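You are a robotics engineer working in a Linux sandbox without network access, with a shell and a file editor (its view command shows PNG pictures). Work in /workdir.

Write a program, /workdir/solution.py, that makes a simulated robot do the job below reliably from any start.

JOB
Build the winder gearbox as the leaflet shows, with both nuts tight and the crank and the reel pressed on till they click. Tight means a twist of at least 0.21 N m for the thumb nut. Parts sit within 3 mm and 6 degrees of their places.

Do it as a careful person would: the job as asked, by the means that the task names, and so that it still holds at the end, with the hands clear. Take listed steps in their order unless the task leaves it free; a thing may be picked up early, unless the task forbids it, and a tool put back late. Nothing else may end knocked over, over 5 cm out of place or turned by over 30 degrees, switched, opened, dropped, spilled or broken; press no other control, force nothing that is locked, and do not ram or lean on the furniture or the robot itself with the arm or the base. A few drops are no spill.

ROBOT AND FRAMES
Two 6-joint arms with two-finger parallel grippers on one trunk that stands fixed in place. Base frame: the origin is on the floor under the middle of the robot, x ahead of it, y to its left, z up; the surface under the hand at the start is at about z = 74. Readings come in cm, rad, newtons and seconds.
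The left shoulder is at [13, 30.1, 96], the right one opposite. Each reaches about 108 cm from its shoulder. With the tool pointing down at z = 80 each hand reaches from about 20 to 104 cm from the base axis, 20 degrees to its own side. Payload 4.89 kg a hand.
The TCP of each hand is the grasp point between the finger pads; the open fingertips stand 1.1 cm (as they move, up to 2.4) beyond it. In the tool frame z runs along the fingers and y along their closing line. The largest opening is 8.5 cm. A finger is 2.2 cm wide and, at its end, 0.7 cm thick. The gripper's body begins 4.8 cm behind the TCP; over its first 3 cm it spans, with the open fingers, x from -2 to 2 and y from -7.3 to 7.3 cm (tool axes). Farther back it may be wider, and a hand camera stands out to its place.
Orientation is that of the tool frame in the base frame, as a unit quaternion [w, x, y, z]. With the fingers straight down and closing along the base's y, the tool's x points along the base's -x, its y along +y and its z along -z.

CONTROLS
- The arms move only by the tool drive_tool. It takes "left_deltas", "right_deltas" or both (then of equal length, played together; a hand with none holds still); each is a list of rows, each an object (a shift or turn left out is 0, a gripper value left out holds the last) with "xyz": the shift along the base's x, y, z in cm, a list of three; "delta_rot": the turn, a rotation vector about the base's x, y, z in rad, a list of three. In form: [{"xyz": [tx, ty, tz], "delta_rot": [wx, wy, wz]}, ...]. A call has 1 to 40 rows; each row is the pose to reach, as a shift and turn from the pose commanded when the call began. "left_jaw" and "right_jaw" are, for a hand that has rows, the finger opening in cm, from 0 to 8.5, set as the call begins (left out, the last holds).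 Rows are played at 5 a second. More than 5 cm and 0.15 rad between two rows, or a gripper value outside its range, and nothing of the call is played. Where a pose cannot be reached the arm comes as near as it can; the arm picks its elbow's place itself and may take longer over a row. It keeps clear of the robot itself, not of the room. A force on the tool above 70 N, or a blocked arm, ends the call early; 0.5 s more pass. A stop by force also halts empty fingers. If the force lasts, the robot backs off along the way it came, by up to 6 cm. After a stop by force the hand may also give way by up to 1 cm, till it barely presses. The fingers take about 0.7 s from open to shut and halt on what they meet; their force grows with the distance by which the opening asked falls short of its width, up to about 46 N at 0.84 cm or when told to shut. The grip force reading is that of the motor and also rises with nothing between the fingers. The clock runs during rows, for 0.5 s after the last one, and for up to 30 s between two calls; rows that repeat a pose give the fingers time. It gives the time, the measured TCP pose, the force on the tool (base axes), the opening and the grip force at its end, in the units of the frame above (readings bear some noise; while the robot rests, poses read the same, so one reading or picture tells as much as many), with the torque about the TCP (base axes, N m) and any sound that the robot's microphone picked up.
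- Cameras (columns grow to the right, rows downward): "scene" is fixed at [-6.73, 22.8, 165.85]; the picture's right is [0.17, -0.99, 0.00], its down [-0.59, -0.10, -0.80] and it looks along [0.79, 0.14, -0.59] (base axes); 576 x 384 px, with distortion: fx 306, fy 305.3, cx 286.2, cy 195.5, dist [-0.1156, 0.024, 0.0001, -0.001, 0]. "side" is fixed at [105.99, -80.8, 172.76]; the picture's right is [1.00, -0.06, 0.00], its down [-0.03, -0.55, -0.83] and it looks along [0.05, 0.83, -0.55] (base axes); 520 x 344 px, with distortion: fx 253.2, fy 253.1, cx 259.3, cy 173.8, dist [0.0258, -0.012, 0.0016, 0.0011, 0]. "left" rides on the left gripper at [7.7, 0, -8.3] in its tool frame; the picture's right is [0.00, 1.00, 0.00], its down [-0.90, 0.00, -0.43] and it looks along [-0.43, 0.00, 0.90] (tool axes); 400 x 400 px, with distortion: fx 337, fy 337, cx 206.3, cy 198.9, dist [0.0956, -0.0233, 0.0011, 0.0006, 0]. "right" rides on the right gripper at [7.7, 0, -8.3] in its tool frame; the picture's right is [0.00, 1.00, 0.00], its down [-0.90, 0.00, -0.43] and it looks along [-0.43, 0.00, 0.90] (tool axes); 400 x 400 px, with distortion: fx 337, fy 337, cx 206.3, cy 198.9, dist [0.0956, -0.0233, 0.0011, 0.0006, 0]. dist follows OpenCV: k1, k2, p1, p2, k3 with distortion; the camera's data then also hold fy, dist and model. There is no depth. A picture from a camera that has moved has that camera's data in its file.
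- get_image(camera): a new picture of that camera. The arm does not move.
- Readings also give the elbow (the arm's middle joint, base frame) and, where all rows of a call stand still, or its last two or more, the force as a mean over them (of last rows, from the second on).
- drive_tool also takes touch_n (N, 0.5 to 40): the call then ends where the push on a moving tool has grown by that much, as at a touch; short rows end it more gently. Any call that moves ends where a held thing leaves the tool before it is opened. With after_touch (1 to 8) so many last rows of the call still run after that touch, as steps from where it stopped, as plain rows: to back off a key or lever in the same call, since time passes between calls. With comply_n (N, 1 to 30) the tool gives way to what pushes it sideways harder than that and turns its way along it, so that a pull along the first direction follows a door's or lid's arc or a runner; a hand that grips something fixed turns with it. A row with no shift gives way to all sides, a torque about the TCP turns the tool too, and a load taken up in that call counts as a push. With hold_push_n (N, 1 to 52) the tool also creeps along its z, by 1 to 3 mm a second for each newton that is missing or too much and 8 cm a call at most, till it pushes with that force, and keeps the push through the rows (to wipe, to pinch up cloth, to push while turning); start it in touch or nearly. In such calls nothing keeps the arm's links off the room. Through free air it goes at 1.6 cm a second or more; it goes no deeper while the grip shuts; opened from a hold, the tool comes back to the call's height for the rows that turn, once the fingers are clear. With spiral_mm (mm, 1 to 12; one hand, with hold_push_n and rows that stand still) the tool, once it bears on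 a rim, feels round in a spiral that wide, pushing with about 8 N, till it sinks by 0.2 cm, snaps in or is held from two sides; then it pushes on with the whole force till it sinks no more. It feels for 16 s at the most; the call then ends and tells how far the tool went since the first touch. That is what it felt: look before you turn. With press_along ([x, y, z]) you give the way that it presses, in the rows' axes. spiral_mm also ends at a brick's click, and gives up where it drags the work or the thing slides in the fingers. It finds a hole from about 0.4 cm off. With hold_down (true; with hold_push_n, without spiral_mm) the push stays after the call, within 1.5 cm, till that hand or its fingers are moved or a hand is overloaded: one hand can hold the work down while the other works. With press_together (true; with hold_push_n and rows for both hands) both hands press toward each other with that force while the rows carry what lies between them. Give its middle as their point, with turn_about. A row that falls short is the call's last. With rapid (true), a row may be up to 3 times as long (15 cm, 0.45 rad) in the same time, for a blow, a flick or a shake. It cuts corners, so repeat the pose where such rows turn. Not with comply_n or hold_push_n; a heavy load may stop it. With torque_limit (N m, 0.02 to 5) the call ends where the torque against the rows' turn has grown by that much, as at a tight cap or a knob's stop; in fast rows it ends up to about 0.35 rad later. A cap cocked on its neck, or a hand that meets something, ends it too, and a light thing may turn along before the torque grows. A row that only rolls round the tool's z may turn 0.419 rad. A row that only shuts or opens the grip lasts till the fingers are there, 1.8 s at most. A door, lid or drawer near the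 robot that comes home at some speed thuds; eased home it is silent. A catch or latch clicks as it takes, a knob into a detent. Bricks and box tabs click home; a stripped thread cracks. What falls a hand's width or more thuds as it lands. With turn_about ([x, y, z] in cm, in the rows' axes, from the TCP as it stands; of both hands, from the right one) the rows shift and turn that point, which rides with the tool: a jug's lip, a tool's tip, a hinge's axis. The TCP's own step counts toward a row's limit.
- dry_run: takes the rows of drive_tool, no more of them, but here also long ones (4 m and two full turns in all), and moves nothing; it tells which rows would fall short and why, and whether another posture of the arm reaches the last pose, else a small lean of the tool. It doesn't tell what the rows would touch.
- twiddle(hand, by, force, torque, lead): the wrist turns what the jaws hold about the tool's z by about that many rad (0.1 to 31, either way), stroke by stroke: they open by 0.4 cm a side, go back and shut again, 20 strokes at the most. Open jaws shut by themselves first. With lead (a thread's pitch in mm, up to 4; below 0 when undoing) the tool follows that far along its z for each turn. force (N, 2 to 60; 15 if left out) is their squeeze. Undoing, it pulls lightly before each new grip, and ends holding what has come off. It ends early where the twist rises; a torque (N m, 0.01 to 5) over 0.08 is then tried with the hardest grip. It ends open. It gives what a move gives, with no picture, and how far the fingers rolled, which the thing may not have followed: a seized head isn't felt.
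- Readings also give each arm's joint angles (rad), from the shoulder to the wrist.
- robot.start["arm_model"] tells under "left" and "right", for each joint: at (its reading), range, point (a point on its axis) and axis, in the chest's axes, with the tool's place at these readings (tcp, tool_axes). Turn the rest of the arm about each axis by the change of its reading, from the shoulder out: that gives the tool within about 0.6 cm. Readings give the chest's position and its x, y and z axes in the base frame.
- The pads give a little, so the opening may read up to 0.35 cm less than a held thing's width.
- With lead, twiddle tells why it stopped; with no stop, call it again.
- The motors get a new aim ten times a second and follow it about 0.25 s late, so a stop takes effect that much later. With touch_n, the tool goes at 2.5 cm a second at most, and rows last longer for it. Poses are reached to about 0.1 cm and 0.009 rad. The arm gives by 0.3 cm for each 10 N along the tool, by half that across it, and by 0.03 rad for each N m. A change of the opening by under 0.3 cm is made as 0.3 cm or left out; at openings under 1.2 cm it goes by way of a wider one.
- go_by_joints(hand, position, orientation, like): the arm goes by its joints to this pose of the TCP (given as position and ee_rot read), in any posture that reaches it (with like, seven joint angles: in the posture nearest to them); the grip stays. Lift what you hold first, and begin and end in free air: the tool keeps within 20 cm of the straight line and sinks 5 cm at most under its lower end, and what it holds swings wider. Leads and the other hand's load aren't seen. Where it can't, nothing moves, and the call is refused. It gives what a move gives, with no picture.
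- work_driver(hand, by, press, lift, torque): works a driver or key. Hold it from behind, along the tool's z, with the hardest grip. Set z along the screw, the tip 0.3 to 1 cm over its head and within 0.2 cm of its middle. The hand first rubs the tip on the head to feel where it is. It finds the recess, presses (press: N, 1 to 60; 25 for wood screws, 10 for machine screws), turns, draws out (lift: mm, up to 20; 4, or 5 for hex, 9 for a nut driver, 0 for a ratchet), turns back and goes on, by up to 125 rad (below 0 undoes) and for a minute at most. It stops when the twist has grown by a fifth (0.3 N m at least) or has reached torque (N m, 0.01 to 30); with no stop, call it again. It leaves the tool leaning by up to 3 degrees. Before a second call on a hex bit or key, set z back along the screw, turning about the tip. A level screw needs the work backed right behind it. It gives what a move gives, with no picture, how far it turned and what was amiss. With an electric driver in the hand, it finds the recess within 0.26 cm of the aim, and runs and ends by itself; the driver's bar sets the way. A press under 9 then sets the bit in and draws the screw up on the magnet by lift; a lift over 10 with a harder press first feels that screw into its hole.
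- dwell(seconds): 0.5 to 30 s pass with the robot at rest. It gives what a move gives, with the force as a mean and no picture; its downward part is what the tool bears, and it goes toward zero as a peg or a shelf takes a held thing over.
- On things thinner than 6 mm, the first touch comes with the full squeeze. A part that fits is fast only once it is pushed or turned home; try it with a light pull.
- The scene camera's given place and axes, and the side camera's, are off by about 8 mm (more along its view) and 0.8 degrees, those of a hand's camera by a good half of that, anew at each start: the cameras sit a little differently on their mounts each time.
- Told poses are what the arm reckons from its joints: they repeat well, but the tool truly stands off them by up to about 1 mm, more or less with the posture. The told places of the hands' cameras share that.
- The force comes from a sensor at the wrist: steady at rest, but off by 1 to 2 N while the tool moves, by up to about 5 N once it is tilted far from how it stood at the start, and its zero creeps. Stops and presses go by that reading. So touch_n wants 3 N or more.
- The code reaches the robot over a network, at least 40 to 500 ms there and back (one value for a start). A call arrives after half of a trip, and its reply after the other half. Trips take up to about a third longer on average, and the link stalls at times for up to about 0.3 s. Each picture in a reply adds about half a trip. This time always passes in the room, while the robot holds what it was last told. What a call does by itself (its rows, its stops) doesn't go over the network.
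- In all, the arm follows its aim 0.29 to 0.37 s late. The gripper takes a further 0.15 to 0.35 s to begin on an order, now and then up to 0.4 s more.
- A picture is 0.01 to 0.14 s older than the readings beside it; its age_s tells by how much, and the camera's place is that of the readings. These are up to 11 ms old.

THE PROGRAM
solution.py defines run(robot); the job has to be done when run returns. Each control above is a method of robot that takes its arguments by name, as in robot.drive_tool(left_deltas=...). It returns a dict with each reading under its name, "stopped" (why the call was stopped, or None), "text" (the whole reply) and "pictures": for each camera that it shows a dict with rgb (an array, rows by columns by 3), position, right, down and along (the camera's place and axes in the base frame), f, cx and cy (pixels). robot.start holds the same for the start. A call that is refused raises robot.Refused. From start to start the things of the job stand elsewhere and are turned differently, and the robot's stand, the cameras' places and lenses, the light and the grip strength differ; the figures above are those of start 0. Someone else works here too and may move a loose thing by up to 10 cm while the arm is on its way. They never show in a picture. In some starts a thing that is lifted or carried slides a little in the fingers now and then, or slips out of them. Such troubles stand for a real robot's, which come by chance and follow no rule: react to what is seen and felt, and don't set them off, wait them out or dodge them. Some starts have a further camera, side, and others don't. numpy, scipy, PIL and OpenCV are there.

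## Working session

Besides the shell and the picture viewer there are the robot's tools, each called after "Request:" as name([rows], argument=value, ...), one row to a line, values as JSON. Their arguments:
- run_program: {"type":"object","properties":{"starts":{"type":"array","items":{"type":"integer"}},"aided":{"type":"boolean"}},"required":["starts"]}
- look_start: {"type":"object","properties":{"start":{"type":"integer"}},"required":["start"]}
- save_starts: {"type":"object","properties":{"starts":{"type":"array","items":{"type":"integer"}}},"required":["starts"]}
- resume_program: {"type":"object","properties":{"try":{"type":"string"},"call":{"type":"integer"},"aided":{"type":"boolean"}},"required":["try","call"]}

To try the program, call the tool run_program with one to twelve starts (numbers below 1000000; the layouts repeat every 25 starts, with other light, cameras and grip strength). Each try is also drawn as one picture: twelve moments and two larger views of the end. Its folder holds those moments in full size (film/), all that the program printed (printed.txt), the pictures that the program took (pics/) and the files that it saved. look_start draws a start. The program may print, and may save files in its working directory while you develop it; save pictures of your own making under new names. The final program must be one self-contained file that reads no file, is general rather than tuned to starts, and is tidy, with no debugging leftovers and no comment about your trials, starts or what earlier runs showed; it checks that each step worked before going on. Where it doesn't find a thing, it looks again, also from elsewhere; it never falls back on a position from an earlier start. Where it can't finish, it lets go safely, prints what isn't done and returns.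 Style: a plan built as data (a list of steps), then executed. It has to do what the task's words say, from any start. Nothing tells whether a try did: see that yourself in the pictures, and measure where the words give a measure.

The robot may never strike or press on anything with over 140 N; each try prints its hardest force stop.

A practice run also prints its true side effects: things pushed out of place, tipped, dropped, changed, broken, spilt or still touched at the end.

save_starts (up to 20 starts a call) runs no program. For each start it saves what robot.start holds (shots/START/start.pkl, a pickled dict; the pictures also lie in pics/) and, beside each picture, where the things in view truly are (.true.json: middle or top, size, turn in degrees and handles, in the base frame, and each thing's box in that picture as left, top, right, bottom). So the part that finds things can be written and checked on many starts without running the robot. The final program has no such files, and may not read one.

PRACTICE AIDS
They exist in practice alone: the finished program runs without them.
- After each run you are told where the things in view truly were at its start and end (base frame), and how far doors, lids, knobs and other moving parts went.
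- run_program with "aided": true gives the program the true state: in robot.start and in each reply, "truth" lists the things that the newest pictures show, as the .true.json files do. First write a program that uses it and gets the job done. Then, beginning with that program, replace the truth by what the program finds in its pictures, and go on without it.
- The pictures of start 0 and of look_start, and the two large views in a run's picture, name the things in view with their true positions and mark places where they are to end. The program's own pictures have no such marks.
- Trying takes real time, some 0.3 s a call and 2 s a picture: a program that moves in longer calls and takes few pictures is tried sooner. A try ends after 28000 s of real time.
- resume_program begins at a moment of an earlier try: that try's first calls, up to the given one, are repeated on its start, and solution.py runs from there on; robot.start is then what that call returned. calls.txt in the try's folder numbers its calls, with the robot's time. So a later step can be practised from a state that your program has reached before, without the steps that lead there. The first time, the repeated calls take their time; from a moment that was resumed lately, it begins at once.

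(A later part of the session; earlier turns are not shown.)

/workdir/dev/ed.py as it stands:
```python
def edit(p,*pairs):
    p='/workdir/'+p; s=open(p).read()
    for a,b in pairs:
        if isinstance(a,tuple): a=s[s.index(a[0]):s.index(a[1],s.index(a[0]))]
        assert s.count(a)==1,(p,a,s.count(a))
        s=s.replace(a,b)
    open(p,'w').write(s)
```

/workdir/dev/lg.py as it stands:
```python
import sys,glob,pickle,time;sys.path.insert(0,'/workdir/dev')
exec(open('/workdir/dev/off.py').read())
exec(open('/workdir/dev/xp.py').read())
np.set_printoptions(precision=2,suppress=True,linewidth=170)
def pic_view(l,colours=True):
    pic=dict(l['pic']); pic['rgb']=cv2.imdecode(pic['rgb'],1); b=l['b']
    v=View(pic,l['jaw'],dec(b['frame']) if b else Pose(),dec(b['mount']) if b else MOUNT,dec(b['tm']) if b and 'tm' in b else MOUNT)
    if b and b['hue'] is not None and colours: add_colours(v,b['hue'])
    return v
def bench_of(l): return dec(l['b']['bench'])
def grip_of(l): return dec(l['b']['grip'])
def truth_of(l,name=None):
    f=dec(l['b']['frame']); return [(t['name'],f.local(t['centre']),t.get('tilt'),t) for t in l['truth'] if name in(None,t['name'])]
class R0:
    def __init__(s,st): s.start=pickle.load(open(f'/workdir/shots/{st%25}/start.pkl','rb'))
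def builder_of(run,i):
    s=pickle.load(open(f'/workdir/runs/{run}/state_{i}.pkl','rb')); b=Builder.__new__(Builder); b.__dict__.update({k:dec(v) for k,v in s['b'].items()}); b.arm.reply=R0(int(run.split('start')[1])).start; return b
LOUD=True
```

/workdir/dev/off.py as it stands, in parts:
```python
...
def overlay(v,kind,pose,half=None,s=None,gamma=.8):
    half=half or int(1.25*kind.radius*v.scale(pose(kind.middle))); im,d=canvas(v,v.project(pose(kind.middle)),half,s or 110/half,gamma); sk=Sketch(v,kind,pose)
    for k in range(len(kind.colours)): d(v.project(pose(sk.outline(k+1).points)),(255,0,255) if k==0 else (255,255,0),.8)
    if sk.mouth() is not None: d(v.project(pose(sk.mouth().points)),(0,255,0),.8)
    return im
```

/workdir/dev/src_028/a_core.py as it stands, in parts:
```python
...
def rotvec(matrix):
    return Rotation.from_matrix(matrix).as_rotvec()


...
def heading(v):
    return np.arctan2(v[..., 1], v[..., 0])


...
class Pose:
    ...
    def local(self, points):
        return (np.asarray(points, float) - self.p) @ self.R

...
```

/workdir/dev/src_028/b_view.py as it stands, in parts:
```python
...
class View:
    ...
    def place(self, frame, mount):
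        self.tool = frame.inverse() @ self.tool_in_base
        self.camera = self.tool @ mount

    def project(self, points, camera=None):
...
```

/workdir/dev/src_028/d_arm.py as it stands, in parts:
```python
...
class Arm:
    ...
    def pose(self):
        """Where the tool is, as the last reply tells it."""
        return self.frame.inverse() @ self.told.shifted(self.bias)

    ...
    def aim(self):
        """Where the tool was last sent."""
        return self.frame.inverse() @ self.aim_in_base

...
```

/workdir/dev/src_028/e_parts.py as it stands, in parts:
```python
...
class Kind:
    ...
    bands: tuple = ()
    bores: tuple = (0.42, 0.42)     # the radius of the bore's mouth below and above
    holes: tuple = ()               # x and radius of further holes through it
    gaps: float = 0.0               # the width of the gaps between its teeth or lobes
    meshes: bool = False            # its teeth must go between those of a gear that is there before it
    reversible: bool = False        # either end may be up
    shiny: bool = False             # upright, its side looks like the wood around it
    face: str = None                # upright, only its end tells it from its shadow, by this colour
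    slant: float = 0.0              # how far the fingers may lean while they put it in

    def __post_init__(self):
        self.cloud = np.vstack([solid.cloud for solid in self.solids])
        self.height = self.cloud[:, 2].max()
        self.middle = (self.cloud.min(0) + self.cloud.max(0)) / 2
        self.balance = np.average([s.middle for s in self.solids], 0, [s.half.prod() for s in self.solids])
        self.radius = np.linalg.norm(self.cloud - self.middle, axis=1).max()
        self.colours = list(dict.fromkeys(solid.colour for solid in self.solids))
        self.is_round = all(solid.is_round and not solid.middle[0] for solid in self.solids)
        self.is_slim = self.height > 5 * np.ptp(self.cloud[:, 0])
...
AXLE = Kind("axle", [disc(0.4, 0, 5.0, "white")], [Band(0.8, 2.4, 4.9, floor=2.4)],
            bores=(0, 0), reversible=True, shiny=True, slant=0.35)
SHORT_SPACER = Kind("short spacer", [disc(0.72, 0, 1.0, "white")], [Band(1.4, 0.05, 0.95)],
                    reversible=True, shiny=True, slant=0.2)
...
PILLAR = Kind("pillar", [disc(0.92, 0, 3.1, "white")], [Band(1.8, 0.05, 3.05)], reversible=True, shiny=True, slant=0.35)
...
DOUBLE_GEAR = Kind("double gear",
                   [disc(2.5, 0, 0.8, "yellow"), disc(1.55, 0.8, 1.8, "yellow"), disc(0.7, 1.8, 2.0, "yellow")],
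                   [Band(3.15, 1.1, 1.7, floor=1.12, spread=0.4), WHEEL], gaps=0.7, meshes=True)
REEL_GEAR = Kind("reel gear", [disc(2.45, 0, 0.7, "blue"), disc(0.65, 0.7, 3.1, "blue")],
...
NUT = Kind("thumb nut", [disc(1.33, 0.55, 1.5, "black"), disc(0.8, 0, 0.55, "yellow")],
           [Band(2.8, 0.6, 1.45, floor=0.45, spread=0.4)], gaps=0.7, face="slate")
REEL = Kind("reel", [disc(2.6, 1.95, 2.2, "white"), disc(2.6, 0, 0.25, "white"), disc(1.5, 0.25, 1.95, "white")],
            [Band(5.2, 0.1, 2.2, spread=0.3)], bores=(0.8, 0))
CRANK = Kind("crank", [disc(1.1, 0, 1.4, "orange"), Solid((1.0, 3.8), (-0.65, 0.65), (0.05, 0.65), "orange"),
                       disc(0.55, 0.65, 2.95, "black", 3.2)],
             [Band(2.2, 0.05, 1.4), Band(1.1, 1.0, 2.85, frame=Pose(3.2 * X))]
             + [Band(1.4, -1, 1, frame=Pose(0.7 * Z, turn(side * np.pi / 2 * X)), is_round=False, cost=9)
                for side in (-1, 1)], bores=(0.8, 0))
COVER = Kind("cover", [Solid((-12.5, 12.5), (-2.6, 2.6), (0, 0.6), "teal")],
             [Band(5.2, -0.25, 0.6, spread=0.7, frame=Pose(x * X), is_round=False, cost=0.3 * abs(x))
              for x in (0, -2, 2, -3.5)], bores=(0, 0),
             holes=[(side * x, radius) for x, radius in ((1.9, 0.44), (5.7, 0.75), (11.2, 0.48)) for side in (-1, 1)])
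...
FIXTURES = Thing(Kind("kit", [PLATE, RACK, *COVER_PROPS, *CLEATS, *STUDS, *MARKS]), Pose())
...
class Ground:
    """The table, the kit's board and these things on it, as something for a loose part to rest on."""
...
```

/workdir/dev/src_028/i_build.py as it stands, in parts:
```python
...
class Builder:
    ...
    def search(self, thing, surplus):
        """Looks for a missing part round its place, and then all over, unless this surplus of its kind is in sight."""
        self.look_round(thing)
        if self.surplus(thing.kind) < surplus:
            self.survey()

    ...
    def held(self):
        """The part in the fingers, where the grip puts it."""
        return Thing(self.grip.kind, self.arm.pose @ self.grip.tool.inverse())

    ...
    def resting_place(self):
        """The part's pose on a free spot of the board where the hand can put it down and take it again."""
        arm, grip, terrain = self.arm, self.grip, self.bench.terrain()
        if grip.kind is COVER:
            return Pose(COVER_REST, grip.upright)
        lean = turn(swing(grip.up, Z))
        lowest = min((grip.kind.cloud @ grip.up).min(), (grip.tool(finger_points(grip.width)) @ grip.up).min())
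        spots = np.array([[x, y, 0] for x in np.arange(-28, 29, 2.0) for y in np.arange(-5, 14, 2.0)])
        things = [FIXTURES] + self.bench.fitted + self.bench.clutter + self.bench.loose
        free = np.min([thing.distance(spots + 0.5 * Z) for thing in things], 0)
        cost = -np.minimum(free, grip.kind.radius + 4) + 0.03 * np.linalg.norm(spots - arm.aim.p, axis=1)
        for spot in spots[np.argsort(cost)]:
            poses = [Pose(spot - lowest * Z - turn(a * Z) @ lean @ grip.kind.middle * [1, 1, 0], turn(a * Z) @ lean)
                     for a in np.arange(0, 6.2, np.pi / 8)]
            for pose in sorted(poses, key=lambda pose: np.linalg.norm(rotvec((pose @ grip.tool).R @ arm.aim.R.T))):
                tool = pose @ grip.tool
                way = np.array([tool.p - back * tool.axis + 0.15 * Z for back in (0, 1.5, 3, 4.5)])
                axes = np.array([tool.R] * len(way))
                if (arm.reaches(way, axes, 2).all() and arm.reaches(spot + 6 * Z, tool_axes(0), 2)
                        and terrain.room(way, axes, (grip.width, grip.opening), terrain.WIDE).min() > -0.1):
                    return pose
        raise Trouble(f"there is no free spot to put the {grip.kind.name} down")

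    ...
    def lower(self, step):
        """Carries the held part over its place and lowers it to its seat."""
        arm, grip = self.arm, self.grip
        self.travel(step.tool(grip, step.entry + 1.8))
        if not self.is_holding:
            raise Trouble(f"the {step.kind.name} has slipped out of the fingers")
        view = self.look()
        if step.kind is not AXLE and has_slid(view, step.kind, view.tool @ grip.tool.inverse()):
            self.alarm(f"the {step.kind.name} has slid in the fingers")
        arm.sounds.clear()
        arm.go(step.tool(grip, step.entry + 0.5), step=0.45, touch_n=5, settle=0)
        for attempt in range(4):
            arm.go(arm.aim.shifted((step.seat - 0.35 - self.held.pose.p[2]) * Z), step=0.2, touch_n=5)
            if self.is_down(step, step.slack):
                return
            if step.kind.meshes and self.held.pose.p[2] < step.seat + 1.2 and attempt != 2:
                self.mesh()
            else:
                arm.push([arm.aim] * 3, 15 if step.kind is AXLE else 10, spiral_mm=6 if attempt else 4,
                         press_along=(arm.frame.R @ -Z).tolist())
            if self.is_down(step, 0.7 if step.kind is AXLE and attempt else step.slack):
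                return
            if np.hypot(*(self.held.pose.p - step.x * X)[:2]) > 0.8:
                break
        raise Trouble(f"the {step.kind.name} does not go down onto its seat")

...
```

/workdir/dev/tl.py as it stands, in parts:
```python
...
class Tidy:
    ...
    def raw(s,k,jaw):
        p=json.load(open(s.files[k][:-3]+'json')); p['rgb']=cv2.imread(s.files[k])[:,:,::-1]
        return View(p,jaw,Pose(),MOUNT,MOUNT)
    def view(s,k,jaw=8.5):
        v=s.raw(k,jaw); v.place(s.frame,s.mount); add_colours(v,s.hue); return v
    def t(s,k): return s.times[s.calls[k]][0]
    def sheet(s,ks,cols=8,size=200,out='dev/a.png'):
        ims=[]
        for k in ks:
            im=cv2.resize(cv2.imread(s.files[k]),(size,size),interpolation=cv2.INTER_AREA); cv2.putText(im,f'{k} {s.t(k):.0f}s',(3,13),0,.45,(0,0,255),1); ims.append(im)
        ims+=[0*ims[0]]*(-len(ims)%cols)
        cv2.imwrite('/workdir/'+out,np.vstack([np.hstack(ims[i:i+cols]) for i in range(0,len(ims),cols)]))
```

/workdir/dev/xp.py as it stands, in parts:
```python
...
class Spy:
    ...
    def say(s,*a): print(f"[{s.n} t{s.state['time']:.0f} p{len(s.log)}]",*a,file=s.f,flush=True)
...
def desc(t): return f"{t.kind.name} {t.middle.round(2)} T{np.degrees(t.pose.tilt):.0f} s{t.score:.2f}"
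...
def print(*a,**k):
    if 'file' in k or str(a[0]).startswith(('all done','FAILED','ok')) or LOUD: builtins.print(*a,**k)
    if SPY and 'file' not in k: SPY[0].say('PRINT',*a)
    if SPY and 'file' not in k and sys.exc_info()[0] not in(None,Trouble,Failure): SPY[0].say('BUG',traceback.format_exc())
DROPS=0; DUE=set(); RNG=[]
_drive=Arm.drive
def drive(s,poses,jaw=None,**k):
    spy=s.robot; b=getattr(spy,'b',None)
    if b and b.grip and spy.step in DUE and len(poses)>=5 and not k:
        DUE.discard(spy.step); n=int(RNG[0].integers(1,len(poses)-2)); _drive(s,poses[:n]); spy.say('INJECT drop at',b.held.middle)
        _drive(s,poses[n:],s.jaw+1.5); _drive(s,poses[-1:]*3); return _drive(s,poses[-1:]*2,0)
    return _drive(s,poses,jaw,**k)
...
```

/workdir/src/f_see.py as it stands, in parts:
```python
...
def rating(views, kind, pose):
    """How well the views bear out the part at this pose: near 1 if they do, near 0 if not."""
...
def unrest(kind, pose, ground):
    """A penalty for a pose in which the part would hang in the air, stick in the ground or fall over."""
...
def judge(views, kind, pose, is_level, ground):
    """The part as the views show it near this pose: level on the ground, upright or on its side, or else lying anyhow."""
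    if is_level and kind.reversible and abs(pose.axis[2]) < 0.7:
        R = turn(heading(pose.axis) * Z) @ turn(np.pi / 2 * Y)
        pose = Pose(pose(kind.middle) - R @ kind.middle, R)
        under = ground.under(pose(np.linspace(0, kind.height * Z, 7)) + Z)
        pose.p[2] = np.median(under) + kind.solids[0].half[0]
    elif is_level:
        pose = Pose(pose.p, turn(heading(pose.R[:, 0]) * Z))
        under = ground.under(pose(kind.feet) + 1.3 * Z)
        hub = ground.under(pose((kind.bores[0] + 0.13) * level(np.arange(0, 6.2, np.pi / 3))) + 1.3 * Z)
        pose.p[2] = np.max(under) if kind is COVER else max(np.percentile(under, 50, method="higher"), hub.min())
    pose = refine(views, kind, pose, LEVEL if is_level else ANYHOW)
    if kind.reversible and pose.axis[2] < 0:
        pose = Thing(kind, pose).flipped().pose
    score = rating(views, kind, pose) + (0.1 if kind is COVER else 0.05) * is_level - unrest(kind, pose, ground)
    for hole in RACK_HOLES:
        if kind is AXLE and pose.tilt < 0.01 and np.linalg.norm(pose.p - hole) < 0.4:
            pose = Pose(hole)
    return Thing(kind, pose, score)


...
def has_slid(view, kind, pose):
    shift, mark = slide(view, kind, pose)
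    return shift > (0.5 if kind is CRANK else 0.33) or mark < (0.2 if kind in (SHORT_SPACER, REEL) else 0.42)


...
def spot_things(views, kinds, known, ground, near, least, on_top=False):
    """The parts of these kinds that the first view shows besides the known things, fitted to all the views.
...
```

View /workdir/dev/a.png

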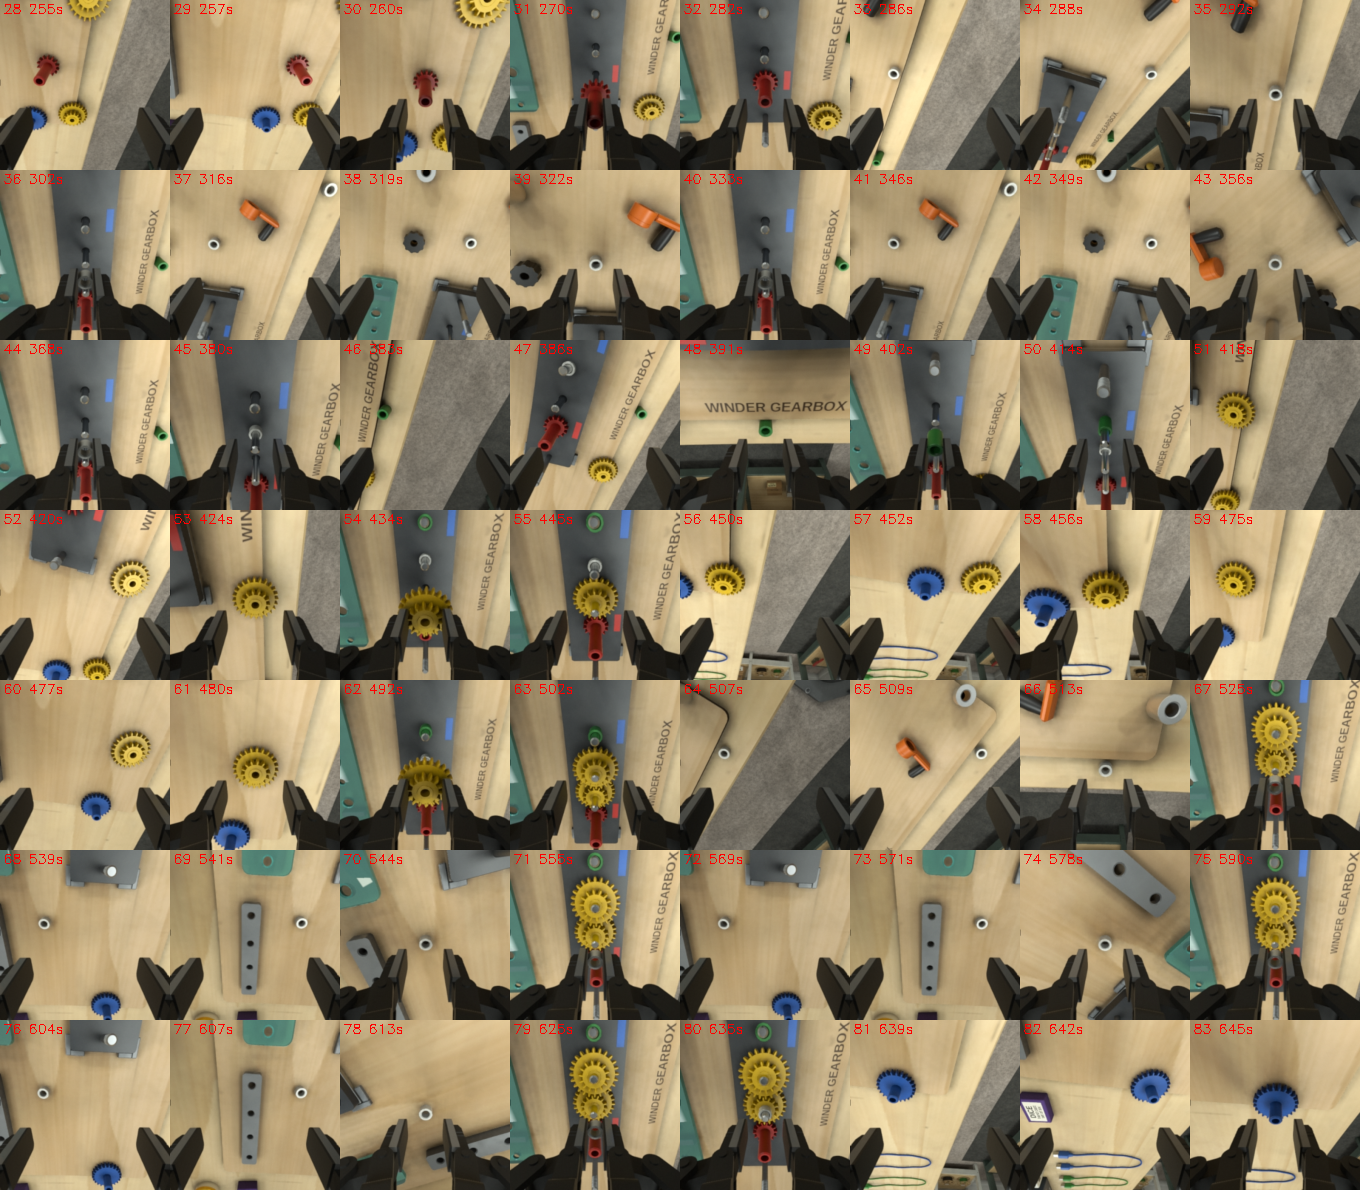

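```bash
cd /workdir; cat > dev/t_f.py <<'E'
exec(open('/workdir/dev/tl.py').read())
T=Tidy('028_start310'); print(T.q,T.mount.p)
ks=[k for k in range(len(T.files)) if 1000<T.t(k)<1300]; print(ks)
T.sheet(ks[:24],6,230)
E
python3 dev/t_f.py
```

```text
0.837927378491538 [ 8.34 -0.38 -7.95]
[105, 106, 107, 108, 109, 110, 111, 112, 113, 114, 115, 116, 117, 118, 119, 120, 121, 122, 123, 124, 125, 126, 127, 128, 129, 130, 131, 132, 133, 134, 135, 136, 137, 138, 139]
```

View /workdir/dev/a.png

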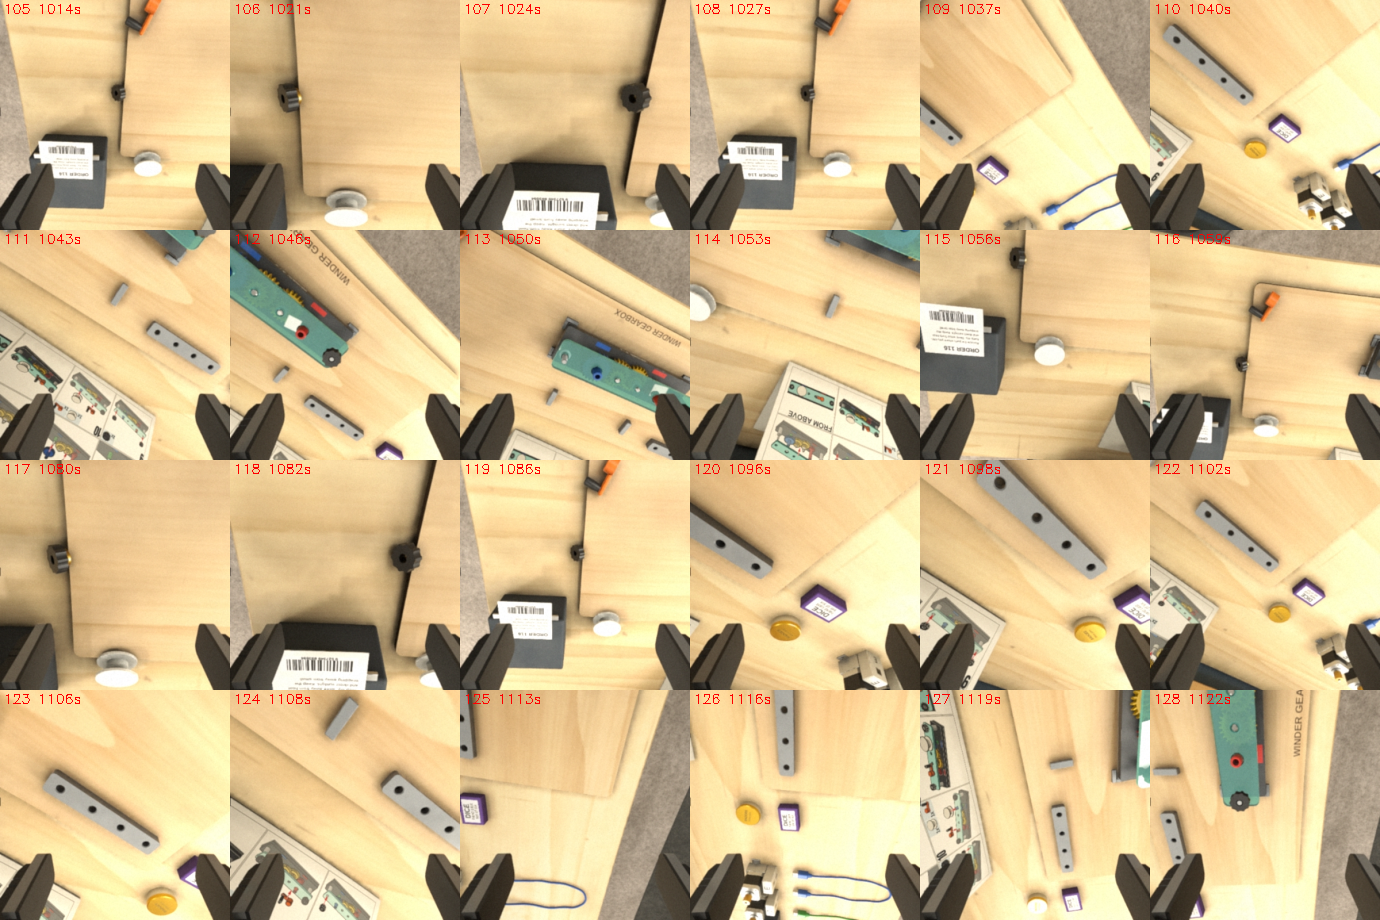

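```bash
cd /workdir; cat > dev/t_f.py <<'E'
exec(open('/workdir/dev/tl.py').read())
T=Tidy('028_start310'); c=T.frame.local([51.3,1.5,75.3]); print(c)
ims=[]
for k in range(90,len(T.files)-1):
    a,b=T.raw(k,8.5),T.raw(k+1,8.5); a.place(T.frame,T.mount); b.place(T.frame,T.mount)
    if np.linalg.norm(a.project(c)-[106,170])<30 and np.linalg.norm(b.project(c)-[306,170])<30:
        V=[T.view(k),T.view(k+1)]
        f=spot_things(V,[NUT],[FIXTURES],Ground([]),(c,3),0.3); print(k,[desc(t) for t in f],[(round(rating([v],NUT,f[0].pose),2)) for v in V],unrest(NUT,f[0].pose,Ground([])))
        row=[]
        for v in V:
            row.append(overlay(v,NUT,f[0].pose,40,3))
            for col in('black','yellow'):
                m=cv2.getRectSubPix(np.uint8(255*v.colours[col]),(80,80),tuple(map(float,np.round(v.project(f[0].middle))+.5))); row.append(cv2.cvtColor(cv2.resize(m,None,fx=3,fy=3),cv2.COLOR_GRAY2BGR))
        ims.append(np.hstack(row))
cv2.imwrite('dev/a.png',np.vstack(ims))
E
python3 dev/t_f.py
```

```text
[34.71  4.57  0.27]
91 ['thumb nut [34.77  4.63  0.18] T54 s0.64'] [0.6, 0.69] 0.0
102 ['thumb nut [34.78  4.64  0.15] T54 s0.67'] [0.63, 0.71] 0.0
106 ['thumb nut [34.76  4.66  0.1 ] T54 s0.66'] [0.61, 0.7] 0.0
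117 ['thumb nut [34.76  4.63  0.15] T54 s0.63'] [0.57, 0.69] 0.0
133 ['thumb nut [34.81  4.59  0.27] T51 s0.64'] [0.7, 0.59] 0.0
```

View /workdir/dev/a.png

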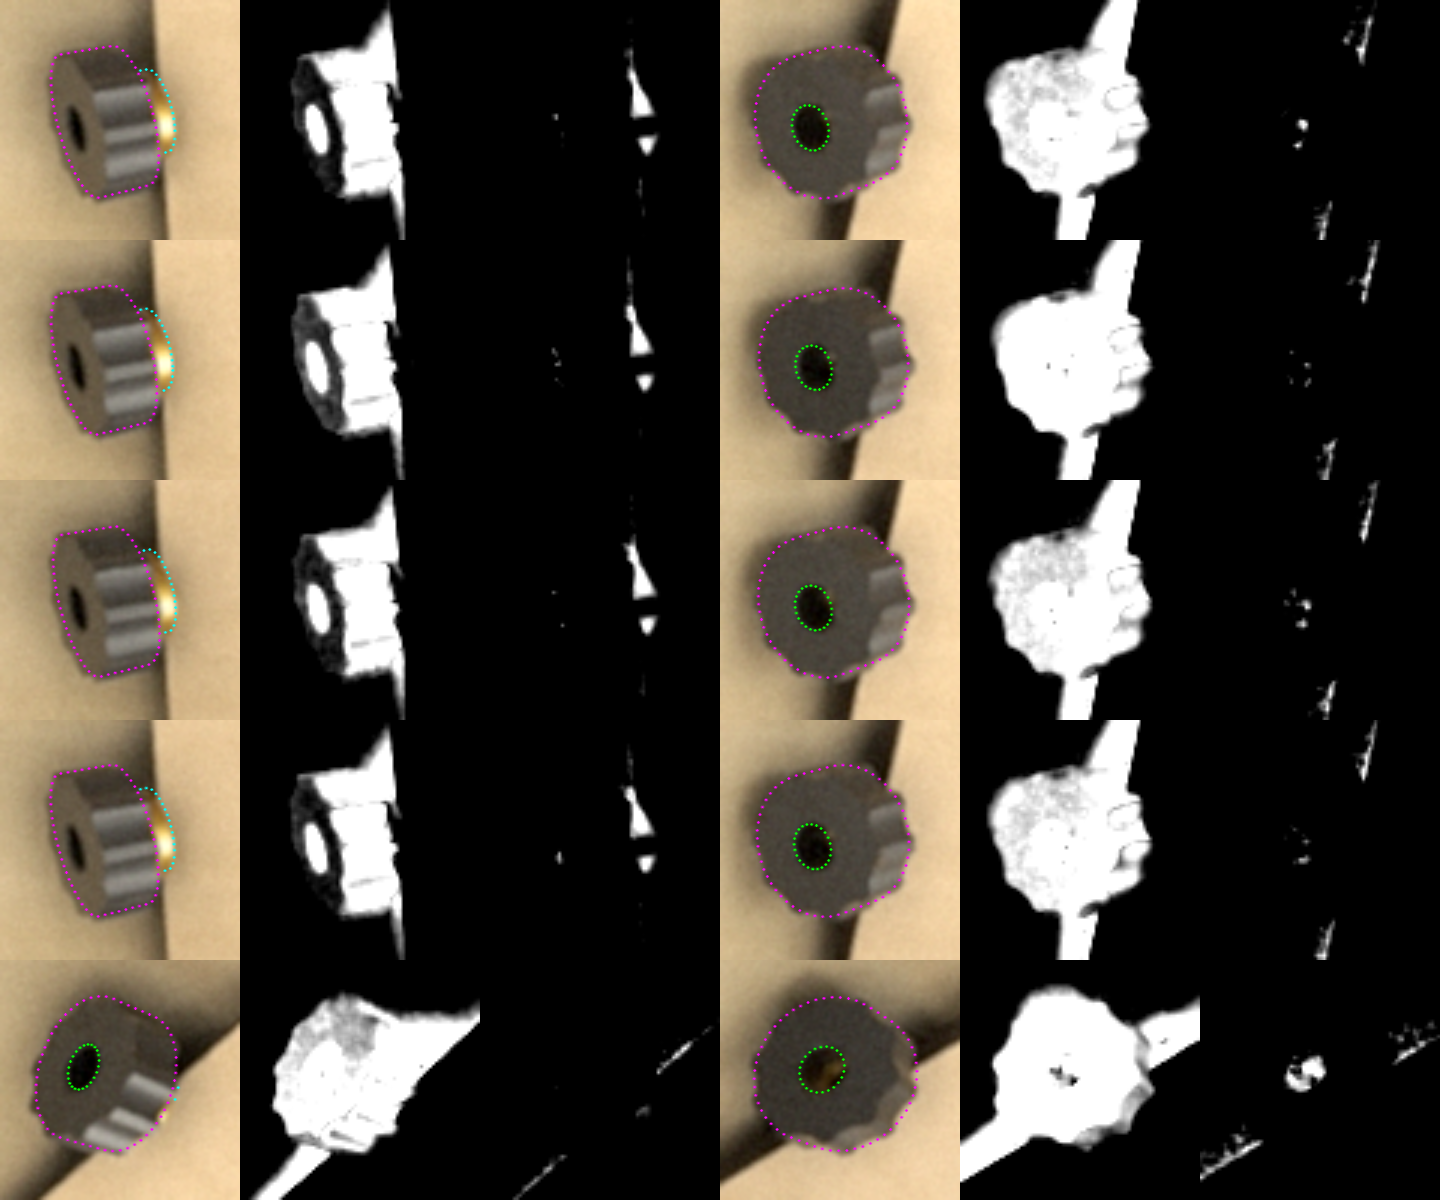

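```bash
cd /workdir; cat > dev/t_fp.py <<'E'
# scores of true and false things in the logged close inspections
import re,glob,collections
D=collections.defaultdict(lambda:([],[]))
for f in sorted(glob.glob('runs/02[1-9]*/trace.txt')+glob.glob('runs/03*/trace.txt')):
    for l in open(f):
        m=re.search(r'inspect (.*?) \[(.*?)\] T(\d+) s(\S+) -> (None|.*? T(\d+) s(\S+)) ?(truth-est \[(.*?)\] T(\S+))?',l)
        if m and m.group(9):
            e=sum(float(x)**2 for x in m.group(9).split())**.5
            D[m.group(1)][int(e>1.2)].append((m.group(7) and float(m.group(7)),float(m.group(4)),f.split('/')[1][-3:],m.group(2) if e>1.2 else m.group(10)))
for k,(t,f) in D.items():
    print(k,'TRUE',len(t),'rejected',[x for x in t if x[0] is None],'low',sorted(x[0] for x in t if x[0])[:6]); print('   FALSE',len(f),'accepted',[x for x in f if x[0]],'prior scores',sorted(x[1] for x in f)[-8:])
E
python3 dev/t_fp.py; cat > dev/t_f.py <<'E'
exec(open('/workdir/dev/tl.py').read())
T=Tidy('028_start310')
for k in (120,123):
    V=[T.view(k),T.view(k+1)]
    for kinds in ([NUT],[PILLAR,SHORT_SPACER,REEL],[DOUBLE_GEAR]):
        print(k,[desc(t) for t in spot_things(V,kinds,[FIXTURES],Ground([]),None,0.3,on_top=True)])
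E
python3 dev/t_f.py
```

```text
axle TRUE 265 rejected [(None, 0.82, '104', '90'), (None, 0.64, '104', '90'), (None, 0.74, '104', '90'), (None, 0.64, '104', '90'), (None, 0.81, '104', '90'), (None, 0.67, '104', '90'), (None, 0.72, '104', '90'), (None, 0.61, '104', '90'), (None, 0.73, '104', '90'), (None, 0.63, '104', '90'), (None, 0.75, '104', '90'), (None, 0.63, '104', '90'), (None, 0.77, '104', '90'), (None, 0.64, '104', '90'), (None, 0.77, '104', '90'), (None, 0.63, '104', '90'), (None, 0.79, '104', '90'), (None, 0.64, '104', '90'), (None, 0.77, '113', '90'), (None, 0.8, '113', '90'), (None, 0.66, '113', '90'), (None, 0.78, '114', '90'), (None, 0.79, '114', '90'), (None, 0.78, '114', '90'), (None, 0.7, '114', '90'), (None, 0.81, '114', '90'), (None, 0.81, '114', '90'), (None, 0.67, '114', '90'), (None, 1.0, '117', '0'), (None, 1.0, '131', '180'), (None, 0.72, '131', '180'), (None, 1.0, '131', '180')] low [0.67, 0.67, 0.67, 0.67, 0.68, 0.68]
   FALSE 173 accepted [] prior scores [1.0, 1.0, 1.0, 1.0, 1.0, 1.0, 1.0, 1.0]
crank gear TRUE 18 rejected [] low [0.78, 0.8, 0.8, 0.81, 0.82, 0.82]
   FALSE 0 accepted [] prior scores []
short spacer TRUE 34 rejected [] low [0.72, 0.79, 0.86, 0.87, 0.87, 0.88]
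   FALSE 0 accepted [] prior scores []
long spacer TRUE 32 rejected [] low [0.77, 0.8, 0.81, 0.82, 0.83, 0.83]
   FALSE 1 accepted [] prior scores [1.0]
double gear TRUE 45 rejected [] low [0.79, 0.79, 0.8, 0.82, 0.83, 0.85]
   FALSE 1 accepted [] prior scores [0.6]
reel gear TRUE 21 rejected [] low [0.72, 0.78, 0.79, 0.8, 0.8, 0.8]
   FALSE 0 accepted [] prior scores []
pillar TRUE 30 rejected [] low [0.68, 0.72, 0.79, 0.81, 0.81, 0.9]
   FALSE 6 accepted [] prior scores [0.54, 0.54, 0.55, 0.56, 0.6, 0.64]
cover TRUE 51 rejected [] low [0.79, 0.8, 0.8, 0.8, 0.8, 0.8]
   FALSE 1 accepted [] prior scores [0.58]
thumb nut TRUE 41 rejected [] low [0.68, 0.7, 0.7, 0.7, 0.7, 0.7]
   FALSE 0 accepted [] prior scores []
crank TRUE 20 rejected [] low [0.74, 0.78, 0.78, 0.79, 0.81, 0.81]
   FALSE 2 accepted [] prior scores [1.0, 1.0]
reel TRUE 18 rejected [] low [0.91, 0.92, 0.92, 0.93, 0.93, 0.94]
   FALSE 0 accepted [] prior scores []
120 ['thumb nut [-37.4   12.91   0.3 ] T124 s0.38']
120 ['pillar [-37.15  11.85   0.8 ] T34 s0.55', 'pillar [-36.56  12.88   0.73] T25 s0.46']
120 ['double gear [-38.86  20.47   0.89] T130 s0.65']
123 ['thumb nut [-21.28  13.45   0.41] T8 s0.39', 'thumb nut [-17.09  13.48   0.39] T13 s0.36']
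123 []
123 []
```

```bash
cd /workdir; python3 - <<'E'
exec(open('dev/ed.py').read())
edit('src/e_parts.py',
 ("""    slant: float = 0.0              # how far the fingers may lean while they put it in
""","""    slant: float = 0.0              # how far the fingers may lean while they put it in
    bonus: float = 0.0              # added to its score: a dark part merges with shadows, a plain one is easily mimicked
"""),
 ("""gaps=0.7, face="slate")""","""gaps=0.7, face="slate", bonus=0.07)"""),
 ("WHEEL], gaps=0.7, meshes=True)","WHEEL], gaps=0.7, meshes=True, bonus=-0.04)"))
edit('src/f_see.py',
 ("score = rating(views, kind, pose) + (0.1","score = rating(views, kind, pose) + kind.bonus + (0.1"),
 ("kind in (SHORT_SPACER, REEL) else 0.42","kind is REEL else 0.42"))
edit('src/i_build.py',
 ("if step.kind is not AXLE and has_slid","if step.kind not in (AXLE, SHORT_SPACER) and has_slid"),
 ("""        arm, grip, terrain = self.arm, self.grip, self.bench.terrain()
        if grip.kind is COVER:
""","""        def effort(pose):
            averted = max(abs(heading(pose.R[:, 0])) - 1.5, 0) * (grip.kind is CRANK)      # the wrist cannot follow it all round
            return np.linalg.norm(rotvec((pose @ grip.tool).R @ arm.aim.R.T)) + 3 * averted

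        arm, grip, terrain = self.arm, self.grip, self.bench.terrain()
        if grip.kind is COVER:
"""),
 ("sorted(poses, key=lambda pose: np.linalg.norm(rotvec((pose @ grip.tool).R @ arm.aim.R.T)))","sorted(poses, key=effort)"))
edit('dev/xp.py',
 ("""n=int(RNG[0].integers(1,len(poses)-2)); _drive(s,poses[:n]); spy.say('INJECT drop at',b.held.middle)
        _drive(s,poses[n:],s.jaw+1.5); _drive(s,poses[-1:]*3); return _drive(s,poses[-1:]*2,0)""",
 """n=int(RNG[0].integers(1,len(poses)-2)); _drive(s,poses[:n]); spy.say('INJECT drop at',b.held.middle)
        _drive(s,poses[n:n+4],s.jaw+1.5); _drive(s,[s.aim]*2); _drive(s,[s.aim]*2,0); return 'injected: the held thing left the tool'"""))
E
grep -n "def effort" -B3 -A26 src/i_build.py; awk 'length>125{print FILENAME": "FNR": "length}' src/*.py
```

```text
261-
262-    def resting_place(self):
263-        """The part's pose on a free spot of the board where the hand can put it down and take it again."""
264:        def effort(pose):
265-            averted = max(abs(heading(pose.R[:, 0])) - 1.5, 0) * (grip.kind is CRANK)      # the wrist cannot follow it all round
266-            return np.linalg.norm(rotvec((pose @ grip.tool).R @ arm.aim.R.T)) + 3 * averted
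267-
268-        arm, grip, terrain = self.arm, self.grip, self.bench.terrain()
269-        if grip.kind is COVER:
270-            return Pose(COVER_REST, grip.upright)
271-        lean = turn(swing(grip.up, Z))
272-        lowest = min((grip.kind.cloud @ grip.up).min(), (grip.tool(finger_points(grip.width)) @ grip.up).min())
273-        spots = np.array([[x, y, 0] for x in np.arange(-28, 29, 2.0) for y in np.arange(-5, 14, 2.0)])
274-        things = [FIXTURES] + self.bench.fitted + self.bench.clutter + self.bench.loose
275-        free = np.min([thing.distance(spots + 0.5 * Z) for thing in things], 0)
276-        cost = -np.minimum(free, grip.kind.radius + 4) + 0.03 * np.linalg.norm(spots - arm.aim.p, axis=1)
277-        for spot in spots[np.argsort(cost)]:
278-            poses = [Pose(spot - lowest * Z - turn(a * Z) @ lean @ grip.kind.middle * [1, 1, 0], turn(a * Z) @ lean)
279-                     for a in np.arange(0, 6.2, np.pi / 8)]
280-            for pose in sorted(poses, key=effort):
281-                tool = pose @ grip.tool
282-                way = np.array([tool.p - back * tool.axis + 0.15 * Z for back in (0, 1.5, 3, 4.5)])
283-                axes = np.array([tool.R] * len(way))
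284-                if (arm.reaches(way, axes, 2).all() and arm.reaches(spot + 6 * Z, tool_axes(0), 2)
285-                        and terrain.room(way, axes, (grip.width, grip.opening), terrain.WIDE).min() > -0.1):
286-                    return pose
287-        raise Trouble(f"there is no free spot to put the {grip.kind.name} down")
288-
289-    def put_down(self):
290-        """Stands the held part on the board, to take it anew."""
src/e_parts.py: 169: 126
src/i_build.py: 265: 129
```

```bash
cd /workdir; python3 - <<'E'
exec(open('dev/ed.py').read())
edit('src/i_build.py',
 ("""            averted = max(abs(heading(pose.R[:, 0])) - 1.5, 0) * (grip.kind is CRANK)      # the wrist cannot follow it all round
            return np.linalg.norm(rotvec((pose @ grip.tool).R @ arm.aim.R.T)) + 3 * averted
""","""            is_averted = grip.kind is CRANK and pose.R[0, 0] < -0.7       # the wrist may not roll that far
            return np.linalg.norm(rotvec((pose @ grip.tool).R @ arm.aim.R.T)) + 3 * is_averted
"""))
E
sed -n 169p src/e_parts.py; bash dev/bx.sh; echo "DROPS=4" >> solution.py
```

```text
MARKS = [Solid((x - 1.3, x + 1.3), (-3.2, -2.4), (1.9, MARK_Z), colour) for x, colour in ((-MARK_X, "red"), (MARK_X, "blue"))]
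```

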